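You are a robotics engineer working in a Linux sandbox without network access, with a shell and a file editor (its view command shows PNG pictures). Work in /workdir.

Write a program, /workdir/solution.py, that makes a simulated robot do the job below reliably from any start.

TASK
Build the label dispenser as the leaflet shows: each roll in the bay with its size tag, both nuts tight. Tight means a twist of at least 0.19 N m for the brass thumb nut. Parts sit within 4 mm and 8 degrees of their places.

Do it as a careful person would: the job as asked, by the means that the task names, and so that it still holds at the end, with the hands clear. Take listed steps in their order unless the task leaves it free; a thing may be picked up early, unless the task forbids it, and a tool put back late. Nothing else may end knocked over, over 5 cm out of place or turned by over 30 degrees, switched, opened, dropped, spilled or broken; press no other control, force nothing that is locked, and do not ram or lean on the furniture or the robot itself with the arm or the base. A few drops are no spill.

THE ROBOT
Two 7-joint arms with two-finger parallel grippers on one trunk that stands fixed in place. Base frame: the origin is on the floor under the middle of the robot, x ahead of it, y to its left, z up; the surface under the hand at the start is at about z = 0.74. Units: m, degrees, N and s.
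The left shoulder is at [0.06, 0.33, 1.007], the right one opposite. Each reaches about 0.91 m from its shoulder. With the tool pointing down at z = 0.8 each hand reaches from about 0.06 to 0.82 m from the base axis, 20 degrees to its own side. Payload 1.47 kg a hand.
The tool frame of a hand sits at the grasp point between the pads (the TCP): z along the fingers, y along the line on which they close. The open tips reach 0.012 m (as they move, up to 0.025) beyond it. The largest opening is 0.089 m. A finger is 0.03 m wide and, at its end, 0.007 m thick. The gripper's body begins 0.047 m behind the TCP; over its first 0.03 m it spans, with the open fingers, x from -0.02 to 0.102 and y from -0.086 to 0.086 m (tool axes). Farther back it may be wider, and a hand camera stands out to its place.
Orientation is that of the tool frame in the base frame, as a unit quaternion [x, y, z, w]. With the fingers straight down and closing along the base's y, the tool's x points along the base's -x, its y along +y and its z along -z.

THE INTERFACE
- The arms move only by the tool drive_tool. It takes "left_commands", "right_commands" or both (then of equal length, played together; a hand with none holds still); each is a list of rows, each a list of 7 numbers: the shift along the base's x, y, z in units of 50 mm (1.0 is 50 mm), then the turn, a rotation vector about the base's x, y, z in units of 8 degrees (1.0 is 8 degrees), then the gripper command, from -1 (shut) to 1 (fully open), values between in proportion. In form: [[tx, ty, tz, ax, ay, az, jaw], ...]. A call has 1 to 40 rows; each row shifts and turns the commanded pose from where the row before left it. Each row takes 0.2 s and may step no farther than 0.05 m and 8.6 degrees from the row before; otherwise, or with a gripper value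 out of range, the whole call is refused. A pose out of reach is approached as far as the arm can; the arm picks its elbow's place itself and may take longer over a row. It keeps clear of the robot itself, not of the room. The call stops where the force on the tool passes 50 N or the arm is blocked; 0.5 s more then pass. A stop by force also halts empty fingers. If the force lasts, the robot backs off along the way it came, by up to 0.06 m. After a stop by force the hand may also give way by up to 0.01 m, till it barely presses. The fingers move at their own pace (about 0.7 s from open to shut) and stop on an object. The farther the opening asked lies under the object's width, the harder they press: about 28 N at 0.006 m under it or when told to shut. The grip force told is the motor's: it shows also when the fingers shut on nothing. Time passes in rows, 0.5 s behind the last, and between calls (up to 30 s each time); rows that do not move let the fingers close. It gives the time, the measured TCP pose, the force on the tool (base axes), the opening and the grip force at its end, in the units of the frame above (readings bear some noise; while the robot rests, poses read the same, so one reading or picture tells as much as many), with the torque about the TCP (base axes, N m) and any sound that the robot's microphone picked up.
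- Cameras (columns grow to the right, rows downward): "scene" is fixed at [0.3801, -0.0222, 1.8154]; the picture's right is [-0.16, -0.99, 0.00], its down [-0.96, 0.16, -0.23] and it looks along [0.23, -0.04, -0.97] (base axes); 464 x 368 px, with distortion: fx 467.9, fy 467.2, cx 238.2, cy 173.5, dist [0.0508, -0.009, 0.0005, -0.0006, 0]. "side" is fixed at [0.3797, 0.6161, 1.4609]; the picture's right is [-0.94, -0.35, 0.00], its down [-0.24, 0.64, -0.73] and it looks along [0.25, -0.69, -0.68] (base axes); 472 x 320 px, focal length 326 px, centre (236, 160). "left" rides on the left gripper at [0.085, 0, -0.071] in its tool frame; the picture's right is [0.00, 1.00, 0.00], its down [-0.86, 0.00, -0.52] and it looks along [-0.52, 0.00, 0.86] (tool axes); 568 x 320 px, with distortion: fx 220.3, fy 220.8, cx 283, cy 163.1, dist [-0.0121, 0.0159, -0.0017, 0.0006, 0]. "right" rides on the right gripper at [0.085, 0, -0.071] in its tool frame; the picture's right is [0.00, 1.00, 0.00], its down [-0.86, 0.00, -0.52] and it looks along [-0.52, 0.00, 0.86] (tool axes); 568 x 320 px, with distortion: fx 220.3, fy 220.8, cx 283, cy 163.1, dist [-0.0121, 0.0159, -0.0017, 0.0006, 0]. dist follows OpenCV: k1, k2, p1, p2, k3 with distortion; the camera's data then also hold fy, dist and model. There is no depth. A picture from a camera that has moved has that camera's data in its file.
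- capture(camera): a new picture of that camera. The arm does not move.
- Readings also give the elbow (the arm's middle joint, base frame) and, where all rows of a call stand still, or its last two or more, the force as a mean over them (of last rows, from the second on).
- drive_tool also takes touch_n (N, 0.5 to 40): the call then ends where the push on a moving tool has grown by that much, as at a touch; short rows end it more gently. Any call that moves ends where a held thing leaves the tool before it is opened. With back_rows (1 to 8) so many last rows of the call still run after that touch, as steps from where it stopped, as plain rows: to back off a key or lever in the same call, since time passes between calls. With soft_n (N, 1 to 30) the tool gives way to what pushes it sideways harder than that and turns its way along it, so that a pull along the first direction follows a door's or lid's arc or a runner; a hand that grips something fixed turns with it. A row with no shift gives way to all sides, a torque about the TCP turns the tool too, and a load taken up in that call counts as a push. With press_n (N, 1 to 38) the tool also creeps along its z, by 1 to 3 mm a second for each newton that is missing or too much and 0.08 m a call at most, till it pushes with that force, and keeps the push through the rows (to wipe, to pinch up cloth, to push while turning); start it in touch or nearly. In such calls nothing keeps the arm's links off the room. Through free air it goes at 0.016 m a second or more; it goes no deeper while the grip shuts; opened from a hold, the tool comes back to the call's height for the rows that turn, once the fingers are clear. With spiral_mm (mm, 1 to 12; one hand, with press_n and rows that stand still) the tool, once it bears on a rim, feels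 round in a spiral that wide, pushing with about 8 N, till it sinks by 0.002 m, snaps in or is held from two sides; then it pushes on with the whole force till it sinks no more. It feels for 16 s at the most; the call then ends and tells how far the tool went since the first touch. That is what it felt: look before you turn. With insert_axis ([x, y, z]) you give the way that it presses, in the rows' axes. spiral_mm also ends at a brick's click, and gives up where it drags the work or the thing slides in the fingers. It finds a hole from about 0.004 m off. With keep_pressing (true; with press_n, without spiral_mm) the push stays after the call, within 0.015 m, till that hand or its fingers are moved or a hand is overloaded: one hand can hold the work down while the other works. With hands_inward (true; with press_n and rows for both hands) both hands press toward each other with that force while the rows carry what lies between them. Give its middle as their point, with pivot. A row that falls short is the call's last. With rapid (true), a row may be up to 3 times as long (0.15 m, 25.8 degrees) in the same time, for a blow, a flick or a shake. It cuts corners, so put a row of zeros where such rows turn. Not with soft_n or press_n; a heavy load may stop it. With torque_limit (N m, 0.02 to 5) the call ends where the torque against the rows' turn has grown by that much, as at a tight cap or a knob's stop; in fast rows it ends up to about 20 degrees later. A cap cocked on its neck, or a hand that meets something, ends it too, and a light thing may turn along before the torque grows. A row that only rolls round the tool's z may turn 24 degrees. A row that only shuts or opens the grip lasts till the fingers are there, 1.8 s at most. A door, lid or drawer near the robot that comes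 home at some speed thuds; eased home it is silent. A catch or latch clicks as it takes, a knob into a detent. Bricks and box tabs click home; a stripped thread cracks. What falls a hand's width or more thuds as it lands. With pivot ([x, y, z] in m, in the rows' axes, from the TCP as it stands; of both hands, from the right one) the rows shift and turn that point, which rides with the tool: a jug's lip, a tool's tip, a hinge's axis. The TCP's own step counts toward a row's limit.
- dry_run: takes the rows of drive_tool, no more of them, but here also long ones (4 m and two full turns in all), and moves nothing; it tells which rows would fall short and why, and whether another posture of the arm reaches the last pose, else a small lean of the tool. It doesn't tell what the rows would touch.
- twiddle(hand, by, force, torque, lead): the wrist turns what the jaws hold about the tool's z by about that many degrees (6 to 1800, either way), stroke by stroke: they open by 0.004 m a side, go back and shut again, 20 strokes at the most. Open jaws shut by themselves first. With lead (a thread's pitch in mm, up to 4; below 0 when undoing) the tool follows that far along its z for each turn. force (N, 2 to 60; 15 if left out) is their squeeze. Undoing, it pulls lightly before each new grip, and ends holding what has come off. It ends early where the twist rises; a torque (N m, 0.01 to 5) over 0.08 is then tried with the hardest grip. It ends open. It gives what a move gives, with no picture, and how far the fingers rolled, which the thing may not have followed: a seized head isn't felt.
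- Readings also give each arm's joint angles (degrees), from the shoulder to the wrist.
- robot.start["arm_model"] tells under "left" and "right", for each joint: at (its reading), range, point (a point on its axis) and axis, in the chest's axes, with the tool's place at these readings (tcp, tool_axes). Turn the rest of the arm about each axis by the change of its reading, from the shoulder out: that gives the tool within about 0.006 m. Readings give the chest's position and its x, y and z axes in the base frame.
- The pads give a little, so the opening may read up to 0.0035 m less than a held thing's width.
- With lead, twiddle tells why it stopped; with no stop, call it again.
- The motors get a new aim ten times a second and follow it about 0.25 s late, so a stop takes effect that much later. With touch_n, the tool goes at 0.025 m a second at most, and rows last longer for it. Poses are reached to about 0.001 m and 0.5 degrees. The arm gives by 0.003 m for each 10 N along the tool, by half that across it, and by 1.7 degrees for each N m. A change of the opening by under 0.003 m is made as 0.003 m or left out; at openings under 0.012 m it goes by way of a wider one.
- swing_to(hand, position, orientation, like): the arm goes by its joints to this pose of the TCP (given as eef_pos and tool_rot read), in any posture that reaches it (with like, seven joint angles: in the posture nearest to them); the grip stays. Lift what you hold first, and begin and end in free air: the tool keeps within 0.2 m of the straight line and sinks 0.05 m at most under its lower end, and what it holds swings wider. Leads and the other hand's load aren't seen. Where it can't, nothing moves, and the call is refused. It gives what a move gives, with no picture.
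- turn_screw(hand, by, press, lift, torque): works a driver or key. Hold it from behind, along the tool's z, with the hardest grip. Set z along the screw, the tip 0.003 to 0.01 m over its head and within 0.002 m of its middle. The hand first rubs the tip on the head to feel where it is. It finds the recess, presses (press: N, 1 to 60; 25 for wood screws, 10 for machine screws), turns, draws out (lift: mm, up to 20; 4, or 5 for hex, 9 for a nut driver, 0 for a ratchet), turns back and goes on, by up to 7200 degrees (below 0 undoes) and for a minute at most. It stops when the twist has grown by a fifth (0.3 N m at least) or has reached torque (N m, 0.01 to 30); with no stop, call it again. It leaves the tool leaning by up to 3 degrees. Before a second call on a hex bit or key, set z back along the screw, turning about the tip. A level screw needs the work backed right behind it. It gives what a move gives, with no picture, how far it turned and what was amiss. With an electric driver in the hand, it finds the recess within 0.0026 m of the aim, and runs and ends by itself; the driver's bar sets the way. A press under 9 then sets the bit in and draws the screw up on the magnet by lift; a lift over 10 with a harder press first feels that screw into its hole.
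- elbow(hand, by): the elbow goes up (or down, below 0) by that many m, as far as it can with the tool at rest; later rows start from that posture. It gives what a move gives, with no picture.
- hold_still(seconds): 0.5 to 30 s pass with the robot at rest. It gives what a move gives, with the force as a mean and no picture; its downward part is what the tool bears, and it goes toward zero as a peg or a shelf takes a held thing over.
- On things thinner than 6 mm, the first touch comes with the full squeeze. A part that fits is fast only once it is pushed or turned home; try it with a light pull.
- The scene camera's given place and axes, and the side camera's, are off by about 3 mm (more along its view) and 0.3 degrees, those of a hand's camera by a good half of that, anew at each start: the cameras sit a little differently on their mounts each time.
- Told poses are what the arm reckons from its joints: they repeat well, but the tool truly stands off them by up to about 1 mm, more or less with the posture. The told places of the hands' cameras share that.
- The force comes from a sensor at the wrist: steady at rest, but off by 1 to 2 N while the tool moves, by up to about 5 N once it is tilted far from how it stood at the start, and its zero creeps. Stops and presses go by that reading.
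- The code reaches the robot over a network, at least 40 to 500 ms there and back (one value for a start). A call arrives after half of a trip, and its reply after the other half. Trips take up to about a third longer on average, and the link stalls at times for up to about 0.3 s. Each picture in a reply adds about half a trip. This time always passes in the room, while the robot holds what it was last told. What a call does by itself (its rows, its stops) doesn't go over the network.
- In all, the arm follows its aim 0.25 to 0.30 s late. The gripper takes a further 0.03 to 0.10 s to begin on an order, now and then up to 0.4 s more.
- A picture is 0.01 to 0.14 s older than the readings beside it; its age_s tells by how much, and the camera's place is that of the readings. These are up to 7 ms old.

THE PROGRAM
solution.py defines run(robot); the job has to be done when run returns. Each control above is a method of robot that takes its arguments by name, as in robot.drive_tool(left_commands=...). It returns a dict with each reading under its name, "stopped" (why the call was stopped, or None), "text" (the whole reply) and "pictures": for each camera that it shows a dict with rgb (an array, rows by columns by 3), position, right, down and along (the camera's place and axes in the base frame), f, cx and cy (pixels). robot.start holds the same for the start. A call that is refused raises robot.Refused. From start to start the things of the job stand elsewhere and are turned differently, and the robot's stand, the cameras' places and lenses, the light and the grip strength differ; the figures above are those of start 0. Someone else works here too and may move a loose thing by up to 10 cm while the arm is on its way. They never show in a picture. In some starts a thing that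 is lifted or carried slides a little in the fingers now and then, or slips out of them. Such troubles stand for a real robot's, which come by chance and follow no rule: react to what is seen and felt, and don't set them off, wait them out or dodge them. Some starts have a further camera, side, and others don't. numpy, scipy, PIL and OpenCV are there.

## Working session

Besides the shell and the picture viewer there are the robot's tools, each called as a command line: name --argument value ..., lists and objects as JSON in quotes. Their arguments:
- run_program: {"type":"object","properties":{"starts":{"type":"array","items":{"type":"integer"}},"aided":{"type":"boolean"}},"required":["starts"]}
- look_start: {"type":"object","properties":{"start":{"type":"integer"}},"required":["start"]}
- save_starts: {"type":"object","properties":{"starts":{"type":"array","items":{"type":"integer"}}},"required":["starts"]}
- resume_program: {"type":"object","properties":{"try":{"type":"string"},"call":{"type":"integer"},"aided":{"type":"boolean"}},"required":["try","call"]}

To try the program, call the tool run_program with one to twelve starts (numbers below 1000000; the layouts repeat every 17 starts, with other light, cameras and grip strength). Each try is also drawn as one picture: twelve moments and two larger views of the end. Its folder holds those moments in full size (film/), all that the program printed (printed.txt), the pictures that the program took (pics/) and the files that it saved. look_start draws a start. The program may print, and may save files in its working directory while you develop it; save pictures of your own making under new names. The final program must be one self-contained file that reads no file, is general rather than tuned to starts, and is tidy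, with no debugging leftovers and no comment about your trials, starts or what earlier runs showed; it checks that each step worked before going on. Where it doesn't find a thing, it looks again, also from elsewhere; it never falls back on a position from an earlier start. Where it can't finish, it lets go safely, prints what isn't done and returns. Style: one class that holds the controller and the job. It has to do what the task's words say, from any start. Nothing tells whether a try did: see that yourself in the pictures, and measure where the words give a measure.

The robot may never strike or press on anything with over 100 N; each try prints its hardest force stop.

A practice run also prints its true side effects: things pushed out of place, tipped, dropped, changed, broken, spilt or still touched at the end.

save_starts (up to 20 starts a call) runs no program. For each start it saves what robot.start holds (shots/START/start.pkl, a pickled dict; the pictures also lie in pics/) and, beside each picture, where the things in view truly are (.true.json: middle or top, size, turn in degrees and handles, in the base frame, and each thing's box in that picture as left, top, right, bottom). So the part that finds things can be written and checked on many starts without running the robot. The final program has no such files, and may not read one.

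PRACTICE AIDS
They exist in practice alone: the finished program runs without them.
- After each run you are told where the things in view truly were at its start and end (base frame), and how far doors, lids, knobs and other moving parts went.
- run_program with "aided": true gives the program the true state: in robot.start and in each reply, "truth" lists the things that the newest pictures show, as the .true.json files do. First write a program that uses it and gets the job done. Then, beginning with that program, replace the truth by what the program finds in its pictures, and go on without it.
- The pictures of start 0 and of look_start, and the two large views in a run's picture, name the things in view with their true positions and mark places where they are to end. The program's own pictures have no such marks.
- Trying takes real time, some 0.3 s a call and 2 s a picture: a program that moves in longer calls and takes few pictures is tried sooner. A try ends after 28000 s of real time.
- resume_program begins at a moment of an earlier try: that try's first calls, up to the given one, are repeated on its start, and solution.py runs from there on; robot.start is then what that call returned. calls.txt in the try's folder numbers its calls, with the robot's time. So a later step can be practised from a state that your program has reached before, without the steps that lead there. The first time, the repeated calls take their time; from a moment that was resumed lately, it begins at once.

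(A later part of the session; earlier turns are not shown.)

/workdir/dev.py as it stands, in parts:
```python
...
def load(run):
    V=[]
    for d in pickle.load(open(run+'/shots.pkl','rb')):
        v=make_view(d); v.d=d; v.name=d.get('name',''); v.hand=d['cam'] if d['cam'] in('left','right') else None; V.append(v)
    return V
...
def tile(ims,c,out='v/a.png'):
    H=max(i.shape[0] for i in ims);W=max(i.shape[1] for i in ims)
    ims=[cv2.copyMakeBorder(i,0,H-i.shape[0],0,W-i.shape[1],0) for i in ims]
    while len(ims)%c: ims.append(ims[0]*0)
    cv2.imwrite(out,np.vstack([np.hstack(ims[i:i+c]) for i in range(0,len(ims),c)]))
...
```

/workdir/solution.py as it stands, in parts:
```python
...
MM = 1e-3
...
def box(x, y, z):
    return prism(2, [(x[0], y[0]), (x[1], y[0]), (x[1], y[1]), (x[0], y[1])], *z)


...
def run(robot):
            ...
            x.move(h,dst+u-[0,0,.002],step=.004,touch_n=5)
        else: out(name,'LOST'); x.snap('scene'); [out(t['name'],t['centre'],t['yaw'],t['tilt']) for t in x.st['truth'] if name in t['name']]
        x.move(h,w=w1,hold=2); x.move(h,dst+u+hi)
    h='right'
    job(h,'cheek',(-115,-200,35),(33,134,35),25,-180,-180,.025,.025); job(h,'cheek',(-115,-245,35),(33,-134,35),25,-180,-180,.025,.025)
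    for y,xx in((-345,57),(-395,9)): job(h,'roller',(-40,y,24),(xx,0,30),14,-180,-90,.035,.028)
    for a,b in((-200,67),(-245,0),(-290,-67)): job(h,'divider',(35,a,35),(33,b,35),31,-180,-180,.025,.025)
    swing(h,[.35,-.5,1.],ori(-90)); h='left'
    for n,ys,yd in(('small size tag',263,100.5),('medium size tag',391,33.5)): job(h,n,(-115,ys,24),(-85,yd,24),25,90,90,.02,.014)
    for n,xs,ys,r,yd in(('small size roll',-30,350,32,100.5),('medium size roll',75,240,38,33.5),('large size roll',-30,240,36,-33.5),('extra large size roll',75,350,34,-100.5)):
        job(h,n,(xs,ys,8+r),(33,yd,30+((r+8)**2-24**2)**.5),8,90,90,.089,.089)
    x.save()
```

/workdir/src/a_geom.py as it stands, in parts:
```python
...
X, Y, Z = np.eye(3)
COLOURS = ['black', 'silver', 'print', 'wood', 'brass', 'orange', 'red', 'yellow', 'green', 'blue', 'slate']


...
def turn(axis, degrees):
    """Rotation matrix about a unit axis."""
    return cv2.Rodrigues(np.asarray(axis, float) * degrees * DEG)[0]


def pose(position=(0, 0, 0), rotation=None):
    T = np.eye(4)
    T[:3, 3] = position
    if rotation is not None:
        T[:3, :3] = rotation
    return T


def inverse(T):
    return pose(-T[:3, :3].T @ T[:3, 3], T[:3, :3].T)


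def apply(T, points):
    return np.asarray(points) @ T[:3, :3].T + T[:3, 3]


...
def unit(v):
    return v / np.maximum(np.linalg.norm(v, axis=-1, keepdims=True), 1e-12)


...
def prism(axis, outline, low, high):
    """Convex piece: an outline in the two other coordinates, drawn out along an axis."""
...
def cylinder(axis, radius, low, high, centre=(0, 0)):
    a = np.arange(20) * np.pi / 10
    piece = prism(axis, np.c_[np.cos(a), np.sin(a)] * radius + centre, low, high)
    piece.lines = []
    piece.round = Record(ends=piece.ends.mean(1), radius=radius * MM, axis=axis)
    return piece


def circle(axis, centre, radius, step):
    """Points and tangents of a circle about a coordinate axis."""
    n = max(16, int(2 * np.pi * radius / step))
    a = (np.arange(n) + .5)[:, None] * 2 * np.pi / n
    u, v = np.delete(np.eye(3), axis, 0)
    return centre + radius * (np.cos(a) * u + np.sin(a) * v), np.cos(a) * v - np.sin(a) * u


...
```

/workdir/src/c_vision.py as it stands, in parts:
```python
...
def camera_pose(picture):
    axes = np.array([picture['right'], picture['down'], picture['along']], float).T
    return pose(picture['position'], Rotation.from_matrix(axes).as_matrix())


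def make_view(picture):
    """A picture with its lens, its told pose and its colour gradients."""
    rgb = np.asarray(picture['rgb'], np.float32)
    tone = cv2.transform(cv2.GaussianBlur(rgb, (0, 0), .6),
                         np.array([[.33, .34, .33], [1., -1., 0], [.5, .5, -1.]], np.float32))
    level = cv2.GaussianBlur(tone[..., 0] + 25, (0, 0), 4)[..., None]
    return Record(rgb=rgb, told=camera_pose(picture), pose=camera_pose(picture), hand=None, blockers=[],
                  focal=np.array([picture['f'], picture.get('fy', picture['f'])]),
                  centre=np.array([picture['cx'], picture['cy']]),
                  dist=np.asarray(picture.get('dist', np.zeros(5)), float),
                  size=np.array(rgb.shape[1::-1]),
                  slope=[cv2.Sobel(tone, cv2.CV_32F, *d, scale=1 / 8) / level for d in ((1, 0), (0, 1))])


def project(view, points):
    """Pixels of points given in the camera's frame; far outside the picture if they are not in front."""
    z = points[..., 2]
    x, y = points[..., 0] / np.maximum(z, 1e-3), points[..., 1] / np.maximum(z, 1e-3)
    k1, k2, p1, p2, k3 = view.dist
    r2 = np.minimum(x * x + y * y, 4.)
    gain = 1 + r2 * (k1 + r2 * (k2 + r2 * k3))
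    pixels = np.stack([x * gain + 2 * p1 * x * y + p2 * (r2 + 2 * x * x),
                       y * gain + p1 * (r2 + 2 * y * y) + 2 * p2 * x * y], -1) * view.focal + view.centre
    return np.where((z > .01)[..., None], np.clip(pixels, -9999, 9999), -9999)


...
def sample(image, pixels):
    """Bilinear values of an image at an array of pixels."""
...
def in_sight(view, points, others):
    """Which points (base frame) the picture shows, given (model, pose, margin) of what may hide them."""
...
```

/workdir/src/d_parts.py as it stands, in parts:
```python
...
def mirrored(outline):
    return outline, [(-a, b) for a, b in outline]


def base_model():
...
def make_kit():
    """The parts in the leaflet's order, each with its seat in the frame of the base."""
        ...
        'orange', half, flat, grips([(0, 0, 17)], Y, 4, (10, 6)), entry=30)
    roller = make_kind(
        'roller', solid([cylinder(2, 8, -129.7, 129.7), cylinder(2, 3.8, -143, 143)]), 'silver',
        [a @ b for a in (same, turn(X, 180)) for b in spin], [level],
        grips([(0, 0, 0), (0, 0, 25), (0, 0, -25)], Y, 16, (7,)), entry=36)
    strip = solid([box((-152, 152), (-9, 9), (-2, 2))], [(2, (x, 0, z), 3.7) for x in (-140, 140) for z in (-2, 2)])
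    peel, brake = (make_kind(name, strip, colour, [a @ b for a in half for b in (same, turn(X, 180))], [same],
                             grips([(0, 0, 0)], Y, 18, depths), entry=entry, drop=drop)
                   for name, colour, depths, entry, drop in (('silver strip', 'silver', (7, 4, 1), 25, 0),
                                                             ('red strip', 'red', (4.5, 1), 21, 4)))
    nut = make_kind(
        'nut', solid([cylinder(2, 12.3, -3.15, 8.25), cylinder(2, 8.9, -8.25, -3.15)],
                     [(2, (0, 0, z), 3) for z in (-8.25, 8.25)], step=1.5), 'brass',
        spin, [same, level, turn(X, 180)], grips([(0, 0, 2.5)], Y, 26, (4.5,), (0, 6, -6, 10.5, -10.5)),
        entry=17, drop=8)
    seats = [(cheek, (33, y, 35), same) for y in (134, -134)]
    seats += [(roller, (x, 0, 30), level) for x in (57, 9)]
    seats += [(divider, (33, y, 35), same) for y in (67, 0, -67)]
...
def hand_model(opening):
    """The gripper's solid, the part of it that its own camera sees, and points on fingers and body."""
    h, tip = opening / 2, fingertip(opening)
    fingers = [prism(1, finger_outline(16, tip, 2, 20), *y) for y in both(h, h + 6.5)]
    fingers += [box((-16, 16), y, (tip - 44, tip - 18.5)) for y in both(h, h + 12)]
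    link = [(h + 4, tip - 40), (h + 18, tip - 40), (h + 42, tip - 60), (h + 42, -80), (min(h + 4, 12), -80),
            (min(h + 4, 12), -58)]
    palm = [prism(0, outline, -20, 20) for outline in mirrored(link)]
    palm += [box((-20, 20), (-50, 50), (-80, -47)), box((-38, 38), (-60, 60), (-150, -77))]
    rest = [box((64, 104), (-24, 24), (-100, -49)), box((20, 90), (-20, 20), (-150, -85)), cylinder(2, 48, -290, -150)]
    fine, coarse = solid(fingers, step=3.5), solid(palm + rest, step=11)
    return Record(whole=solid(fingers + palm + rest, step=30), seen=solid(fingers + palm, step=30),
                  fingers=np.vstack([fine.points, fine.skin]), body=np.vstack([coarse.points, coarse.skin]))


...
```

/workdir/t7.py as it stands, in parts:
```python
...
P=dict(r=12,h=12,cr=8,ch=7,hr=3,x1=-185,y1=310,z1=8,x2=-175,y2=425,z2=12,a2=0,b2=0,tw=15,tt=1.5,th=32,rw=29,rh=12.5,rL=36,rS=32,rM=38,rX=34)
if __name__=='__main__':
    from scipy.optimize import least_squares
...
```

View /workdir/v/a.png

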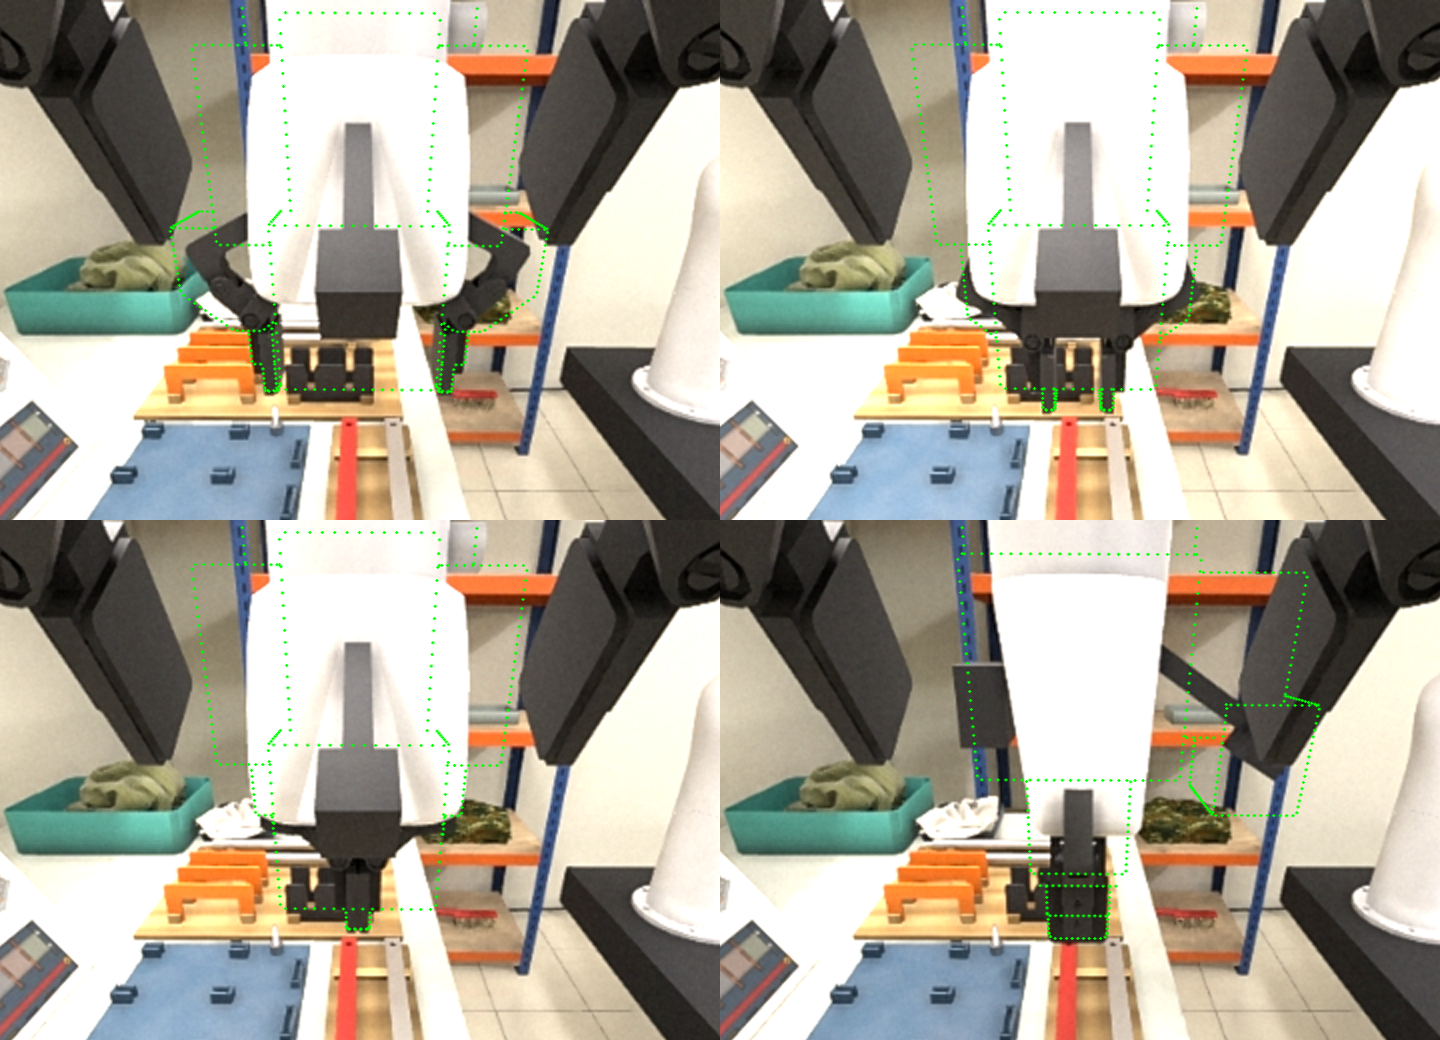

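```bash
cd /workdir && python - <<'E'
s=open('src/d_parts.py').read()
s=s.replace("prism(0, outline, -20, 20) for outline in mirrored(link)","prism(0, outline, -17, 17) for outline in mirrored(link)")
s=s.replace("[box((-20, 20), (-50, 50), (-80, -47)), box((-38, 38), (-60, 60), (-150, -77))]","[box((-21, 27), (-50, 50), (-80, -47)), box((-48, 36), (-52, 52), (-150, -77))]")
s=s.replace("[box((64, 104), (-24, 24), (-100, -49)), box((20, 90), (-20, 20), (-150, -85)), cylinder(2, 48, -290, -150)]","[box((64, 104), (-18, 18), (-95, -51)), box((20, 80), (-8, 8), (-135, -85)), cylinder(2, 48, -290, -150)]")
open('src/d_parts.py','w').write(s)
E
cat > t12.py <<'E'
from dev import *
kit=make_kit(); K={p.kind.name:p.kind for p in kit}; BM=base_model()
MOUNT0=pose([.085,0,-.071],np.array([[0,1,0],[-.856,0,-.517],[-.517,0,.856]]).T)
NAME={'notched cheek':'cheek','roll divider':'divider','bed roller':'roller','peel bar':'silver strip','brake bar':'red strip','brass thumb nut':'nut'}
for a,b in(('small','S'),('medium','M'),('large','L'),('extra large','XL')): NAME[a+' size roll']=b+' roll'; NAME[a+' size tag']=b+' tag'
def tpose(t):
    n=NAME[t['name']]; y=t['yaw']
    R=turn(Z,y+90) if n in('cheek','divider') else turn(Z,y+90)@turn(X,90) if 'roll ' in n+' ' else turn(Z,y+90)@turn(X,90) if n=='roller' else turn(Z,y)
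    return K[n],pose(t['centre'],R)
if __name__=='__main__':
  out=[]
  for run in sorted(glob.glob('runs/01[01]_*')):
    V=load(run)
    for iv,v in enumerate(V):
        if v.hand is None or iv%2: continue
        S=[tpose(t) for t in v.d['st']['truth'] if t['name'] in NAME and t['tilt']==0]
        others=[(k.model,T,2*MM) for k,T in S]+[(hand_model(w).seen,v.told@inverse(MOUNT0),3*MM) for w in(4,15,25,35,60,89)]
        def add(c,P,oth):
            P=P[in_sight(v,P,oth)]
            if len(P)<8: return
            col=sample(v.rgb,project(v,apply(inverse(v.pose),P)))
            for x in col[np.random.choice(len(col),min(len(col)//4,12))]: out.append((run[9:],v.hand,c,*x))
        for i,(k,T) in enumerate(S):
            m=k.model; e=apply(inverse(T),v.pose[:3,3]); d=np.linalg.norm(e)
            from scipy.spatial import cKDTree
            ok=((unit(e-m.skin)*m.normals).sum(1)>.35)&(cKDTree(m.points).query(m.skin)[0]>(.0018 if k.name=='nut' else .003))&(k.colours==COLOURS.index(k.colour))
            if 'tag' in k.name: ok&=(np.abs(m.skin[:,0])>.009)|(m.skin[:,2]>.01)
            if d<.35: add(k.colour,apply(T,m.skin[ok]),others[:i]+others[i+1:])
        g=lambda x0,x1,y0,y1,z:np.c_[np.random.uniform(x0,x1,60)+.5,np.random.uniform(y0,y1,60),np.full(60,.74+z)]
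        add('slate',g(-.04,.06,-.12,.12,.008),others); add('wood',g(-.09,.1,.19,.38,.008),others); add('wood',g(-.1,.1,-.4,-.19,.008),others); add('table',g(-.2,.1,.45,.55,0),others); add('table',g(-.2,-.19,-.4,-.2,0),others)
  pickle.dump(out,open('col.pkl','wb'))
E
OMP_NUM_THREADS=1 python t12.py; cat > t13.py <<'E'
import pickle,numpy as np,cv2
o=pickle.load(open('col.pkl','rb')); np.set_printoptions(precision=2,suppress=True,linewidth=200)
C=np.array([x[3:] for x in o]); lab=np.array([x[2] for x in o]); cam=np.array([x[0]+x[1] for x in o])
L=np.log(C+8); a=L[:,0]-L[:,1]; b=L[:,1]-L[:,2]
im=np.full((900,1500,3),255,np.uint8)
cols=dict(black=(0,0,0),silver=(160,160,160),table=(200,200,0),wood=(100,160,200),brass=(200,0,200),orange=(0,120,255),red=(0,0,220),yellow=(0,220,220),green=(0,160,0),blue=(255,0,0),slate=(140,90,60))
for i in np.random.permutation(len(C)): cv2.circle(im,(int(600+a[i]*520),int(620-b[i]*380)),1,cols[lab[i]],-1)
for t in np.arange(-1,1.8,.25): cv2.putText(im,'%g'%t,(int(600+t*520),890),0,.5,0); cv2.putText(im,'%g'%t,(5,int(620-t*380)),0,.5,0)
cv2.imwrite('v/a.png',im)
for c in cols:
    k=lab==c
    if k.sum(): print(c,k.sum(),'a',np.percentile(a[k],[10,50,90]),'b',np.percentile(b[k],[10,50,90]),'v',np.percentile(C[k].mean(1),[5,50,95]))
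for c in sorted(set(cam)): print(c,[np.array([np.median(a[k]),np.median(b[k]),np.median(C[k].mean(1))]) for k in[(cam==c)&(lab==n) for n in('table','wood','slate')] if k.sum()])
E
python t13.py
```

```text
black 1710 a [-0.06  0.04  0.17] b [-0.09  0.03  0.19] v [11.69 22.45 43.7 ]
silver 4077 a [-0.02  0.04  0.14] b [-0.02  0.05  0.19] v [ 57.85 125.52 243.3 ]
table 363 a [0.01 0.19 0.26] b [0.07 0.36 0.45] v [ 80.75 123.22 197.83]
wood 1386 a [0.16 0.2  0.26] b [0.3  0.37 0.44] v [ 63.19 116.08 167.8 ]
orange 1475 a [0.52 0.65 0.77] b [0.48 0.86 1.02] v [41.57 62.8  88.6 ]
red 641 a [0.51 0.96 1.03] b [0.17 0.3  0.43] v [32.6  46.54 84.04]
yellow 340 a [0.15 0.28 0.35] b [0.6  1.31 1.48] v [34.49 70.4  92.78]
green 586 a [-0.61 -0.46 -0.01] b [0.36 0.65 0.74] v [28.99 41.55 86.04]
blue 777 a [-0.45 -0.35 -0.09] b [-0.49 -0.41 -0.18] v [28.64 52.65 82.95]
slate 932 a [-0.17 -0.1  -0.03] b [-0.15 -0.08 -0.02] v [ 34.22  85.81 139.58]
start22left [array([  0.01,   0.1 , 165.55], dtype=float32), array([ 0.18,  0.39, 94.11], dtype=float32), array([-0.07, -0.02, 63.69], dtype=float32)]
start22right [array([  0.25,   0.44, 111.35], dtype=float32), array([  0.23,   0.42, 114.89], dtype=float32), array([-0.1 , -0.06, 85.44], dtype=float32)]
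start27left [array([  0.01,   0.06, 196.02], dtype=float32), array([  0.2 ,   0.34, 118.32], dtype=float32), array([-0.07, -0.08, 58.17], dtype=float32)]
start27right [array([  0.22,   0.38, 129.25], dtype=float32), array([  0.21,   0.36, 128.06], dtype=float32), array([-0.1 , -0.11, 98.52], dtype=float32)]
start30left [array([ -0.02,   0.08, 171.4 ], dtype=float32), array([ 0.17,  0.37, 97.86], dtype=float32), array([-0.09, -0.06, 74.04], dtype=float32)]
start30right [array([  0.17,   0.39, 112.64], dtype=float32), array([  0.15,   0.38, 114.41], dtype=float32), array([-0.16, -0.09, 90.78], dtype=float32)]
start39left [array([  0.07,   0.09, 201.26], dtype=float32), array([  0.25,   0.36, 122.1 ], dtype=float32), array([ 0.01, -0.05, 68.94], dtype=float32)]
start39right [array([  0.21,   0.34, 116.67], dtype=float32), array([  0.2 ,   0.31, 132.01], dtype=float32), array([ -0.12,  -0.15, 102.28], dtype=float32)]
start44left [array([  0.02,   0.11, 180.23], dtype=float32), array([  0.21,   0.4 , 110.28], dtype=float32), array([-0.06, -0.02, 56.76], dtype=float32)]
start44right [array([  0.3 ,   0.46, 104.06], dtype=float32), array([  0.28,   0.45, 114.72], dtype=float32), array([-0.04, -0.03, 88.55], dtype=float32)]
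start47left [array([ -0.06,   0.02, 172.57], dtype=float32), array([  0.13,   0.3 , 107.27], dtype=float32), array([-0.14, -0.14, 79.81], dtype=float32)]
start47right [array([ 0.19,  0.36, 96.8 ], dtype=float32), array([  0.19,   0.35, 104.33], dtype=float32), array([-0.15, -0.14, 78.31], dtype=float32)]
start56left [array([  0.02,   0.06, 180.48], dtype=float32), array([  0.21,   0.35, 111.82], dtype=float32), array([-0.07, -0.08, 83.06], dtype=float32)]
start56right [array([  0.21,   0.36, 111.47], dtype=float32), array([  0.19,   0.35, 138.86], dtype=float32), array([ -0.13,  -0.13, 111.98], dtype=float32)]
start61left [array([  0.01,   0.09, 184.25], dtype=float32), array([  0.2 ,   0.38, 102.66], dtype=float32), array([-0.06, -0.04, 54.65], dtype=float32)]
start61right [array([ 0.24,  0.42, 80.75], dtype=float32), array([  0.22,   0.4 , 100.68], dtype=float32), array([-0.09, -0.07, 80.28], dtype=float32)]
start64left [array([  0.01,   0.08, 167.16], dtype=float32), array([  0.19,   0.37, 101.09], dtype=float32), array([-0.08, -0.07, 68.58], dtype=float32)]
start64right [array([  0.25,   0.44, 111.96], dtype=float32), array([  0.22,   0.42, 132.74], dtype=float32), array([-0.1 , -0.06, 96.6 ], dtype=float32)]
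start73left [array([  0.03,   0.08, 196.95], dtype=float32), array([  0.21,   0.37, 121.52], dtype=float32), array([-0.06, -0.06, 70.07], dtype=float32)]
start73right [array([  0.21,   0.35, 124.83], dtype=float32), array([  0.19,   0.33, 133.4 ], dtype=float32), array([-0.12, -0.13, 98.02], dtype=float32)]
```

View /workdir/v/a.png

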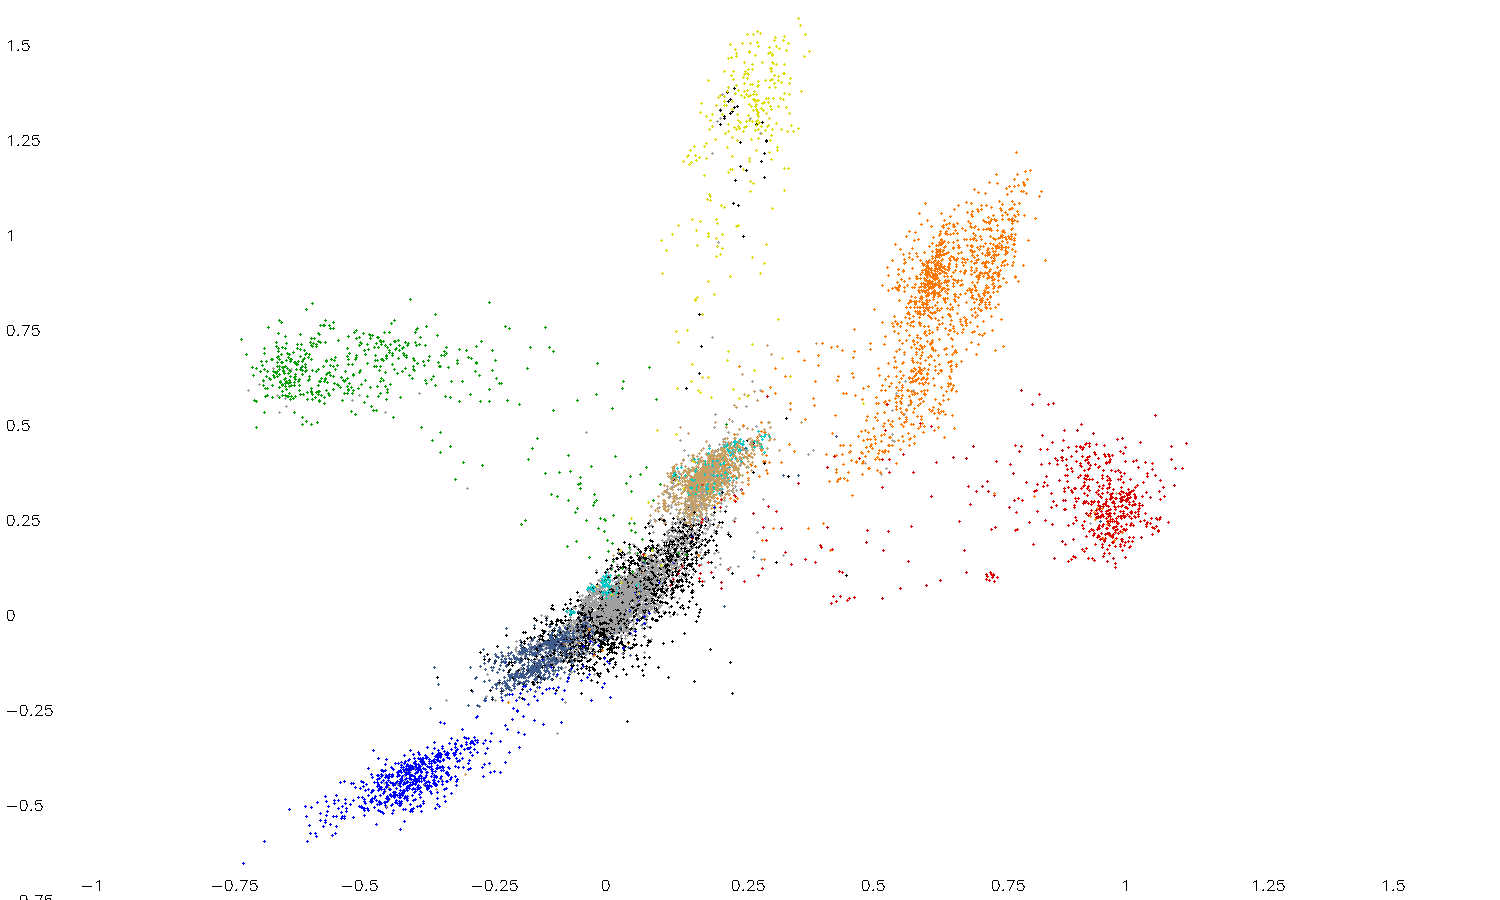

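```bash
cd /workdir && python - <<'E'
s=open('src/c_vision.py').read()
a=s.index('def make_view'); b=s.index('def project')
s=s[:a]+'''def chroma(rgb):
    """Brightness and the two log colour ratios of each pixel."""
    smooth = cv2.GaussianBlur(np.asarray(rgb, np.float32), (0, 0), .8)
    logs = np.log(smooth + 8)
    return smooth.mean(2), logs[..., :2] - logs[..., 1:]


def colour_cast(picture):
    """The camera's colour cast, judged by the wooden trays."""
    bright, ratios = chroma(picture['rgb'])
    ratios = ratios[(bright > 50) & (bright < 200)][::5] - HUES['wood']
    cast = np.zeros(2)
    for _ in range(4):
        near = np.linalg.norm(ratios - cast, axis=1) < .12
        if near.sum() > 300:
            cast = np.median(ratios[near], 0)
    return cast


def colour_maps(rgb, cast):
    """For each of COLOURS, how well each pixel matches it, from 0 to 255."""
    def step(value):
        return 1 / (1 + np.exp(-np.clip(value, -20, 20)))

    bright, ratios = chroma(rgb)
    ratios = ratios - np.float32(cast)
    a, b = ratios[..., 0], ratios[..., 1]
    fits = {}
    for name, (u, v) in HUES.items():
        share = np.clip((a * u + b * v) / (u * u + v * v), PALEST.get(name, .45), 1.2)
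        fits[name] = np.exp(-((a - share * u) ** 2 + (b - share * v) ** 2) / (2 * .08 ** 2))
    total = sum(fits.values()) + .1
    maps = {name: 1.1 * fit / total for name, fit in fits.items()}
    grey = np.hypot(a - .03, b - .03)
    logs = np.log(np.asarray(rgb, np.float32).mean(2) + 20)
    spread = np.sqrt(np.maximum(cv2.blur(logs * logs, (7, 7)) - cv2.blur(logs, (7, 7)) ** 2, 0))
    maps['black'] = step((48 - bright) / 6) * step((.27 - grey) / .04)
    maps['silver'] = step((bright - 45) / 6) * step((.2 - grey) / .03) * step((a - b + .05) / .012) * step((a + .04) / .02)
    maps['print'] = cv2.blur(step((spread - .13) / .03) * step((.22 - grey) / .04) * step((bright - 30) / 6), (3, 3))
    maps['slate'] = step((-.04 - a - b) / .03) * step((a + b + .65) / .05) * step((.2 - np.abs(a - b)) / .03)
    return np.array([np.minimum(maps[name], 1) * 255 for name in COLOURS], np.uint8)


def make_view(picture, cast=(0, 0)):
    """A picture with its lens, its told pose, its colour classes and its colour gradients."""
    rgb = np.asarray(picture['rgb'], np.float32)
    tone = cv2.transform(cv2.GaussianBlur(rgb, (0, 0), .6),
                         np.array([[.33, .34, .33], [1., -1., 0], [.5, .5, -1.]], np.float32))
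    level = cv2.GaussianBlur(tone[..., 0] + 25, (0, 0), 4)[..., None]
    return Record(told=camera_pose(picture), pose=camera_pose(picture), blockers=[],
                  focal=np.array([picture['f'], picture.get('fy', picture['f'])]),
                  centre=np.array([picture['cx'], picture['cy']]),
                  dist=np.asarray(picture.get('dist', np.zeros(5)), float),
                  size=np.array(rgb.shape[1::-1]), colours=colour_maps(rgb, cast),
                  slope=[cv2.Sobel(tone, cv2.CV_32F, *d, scale=1 / 8) / level for d in ((1, 0), (0, 1))])


'''+s[b:]
open('src/c_vision.py','w').write(s)
s=open('src/a_geom.py').read()
s=s.replace("COLOURS = ['black', 'silver', 'print', 'wood', 'brass', 'orange', 'red', 'yellow', 'green', 'blue', 'slate']\n",'''
# Paints as log(red / green) and log(green / blue), and how far towards grey a sheen may take them.
HUES = {'wood': (.2, .37), 'brass': (.28, .85), 'orange': (.64, .85), 'red': (.96, .27),
        'yellow': (.26, 1.35), 'green': (-.55, .65), 'blue': (-.4, -.42)}
PALEST = {'wood': .8, 'brass': .72, 'orange': .62, 'yellow': .62, 'blue': .6, 'red': .4, 'green': .35}
COLOURS = [*HUES, 'black', 'silver', 'print', 'slate']
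''')
open('src/a_geom.py','w').write(s)
s=open('dev.py').read()
s=s.replace("v=make_view(d); v.d=d;","v=make_view(d,d.get('cast',(0,0))); v.rgb=d['rgb']; v.d=d;")
open('dev.py','w').write(s)
E
cat > t14.py <<'E'
from dev import *
import time
PAL=dict(wood=(60,90,110),brass=(255,0,255),orange=(0,128,255),red=(0,0,255),yellow=(0,255,255),green=(0,255,0),blue=(255,0,0),black=(90,0,90),silver=(255,255,0),print=(255,255,255),slate=(140,90,60))
def show(d):
    c=colour_cast(d); t=time.time(); m=colour_maps(d['rgb'],c); 
    best=m.argmax(0); im=(np.array([PAL[n] for n in COLOURS])[best]*(m.max(0)/255)[...,None]).astype(np.uint8)
    o=np.hstack([d['rgb'][::-1,::-1,::-1],im[::-1,::-1]]); return o
if __name__=='__main__':
    L=lambda r:pickle.load(open('runs/%s/shots.pkl'%r,'rb'))
    a,b,c,e=L('007_start6'),L('006_start5'),L('003_start5'),L('005_start0')
    tile([show(d) for d in(a[0],a[1],a[5],a[9],b[19],b[17],c[18],c[20],e[8],e[10])],2)
E
OMP_NUM_THREADS=1 python t14.py
```

```text
(no output)
```

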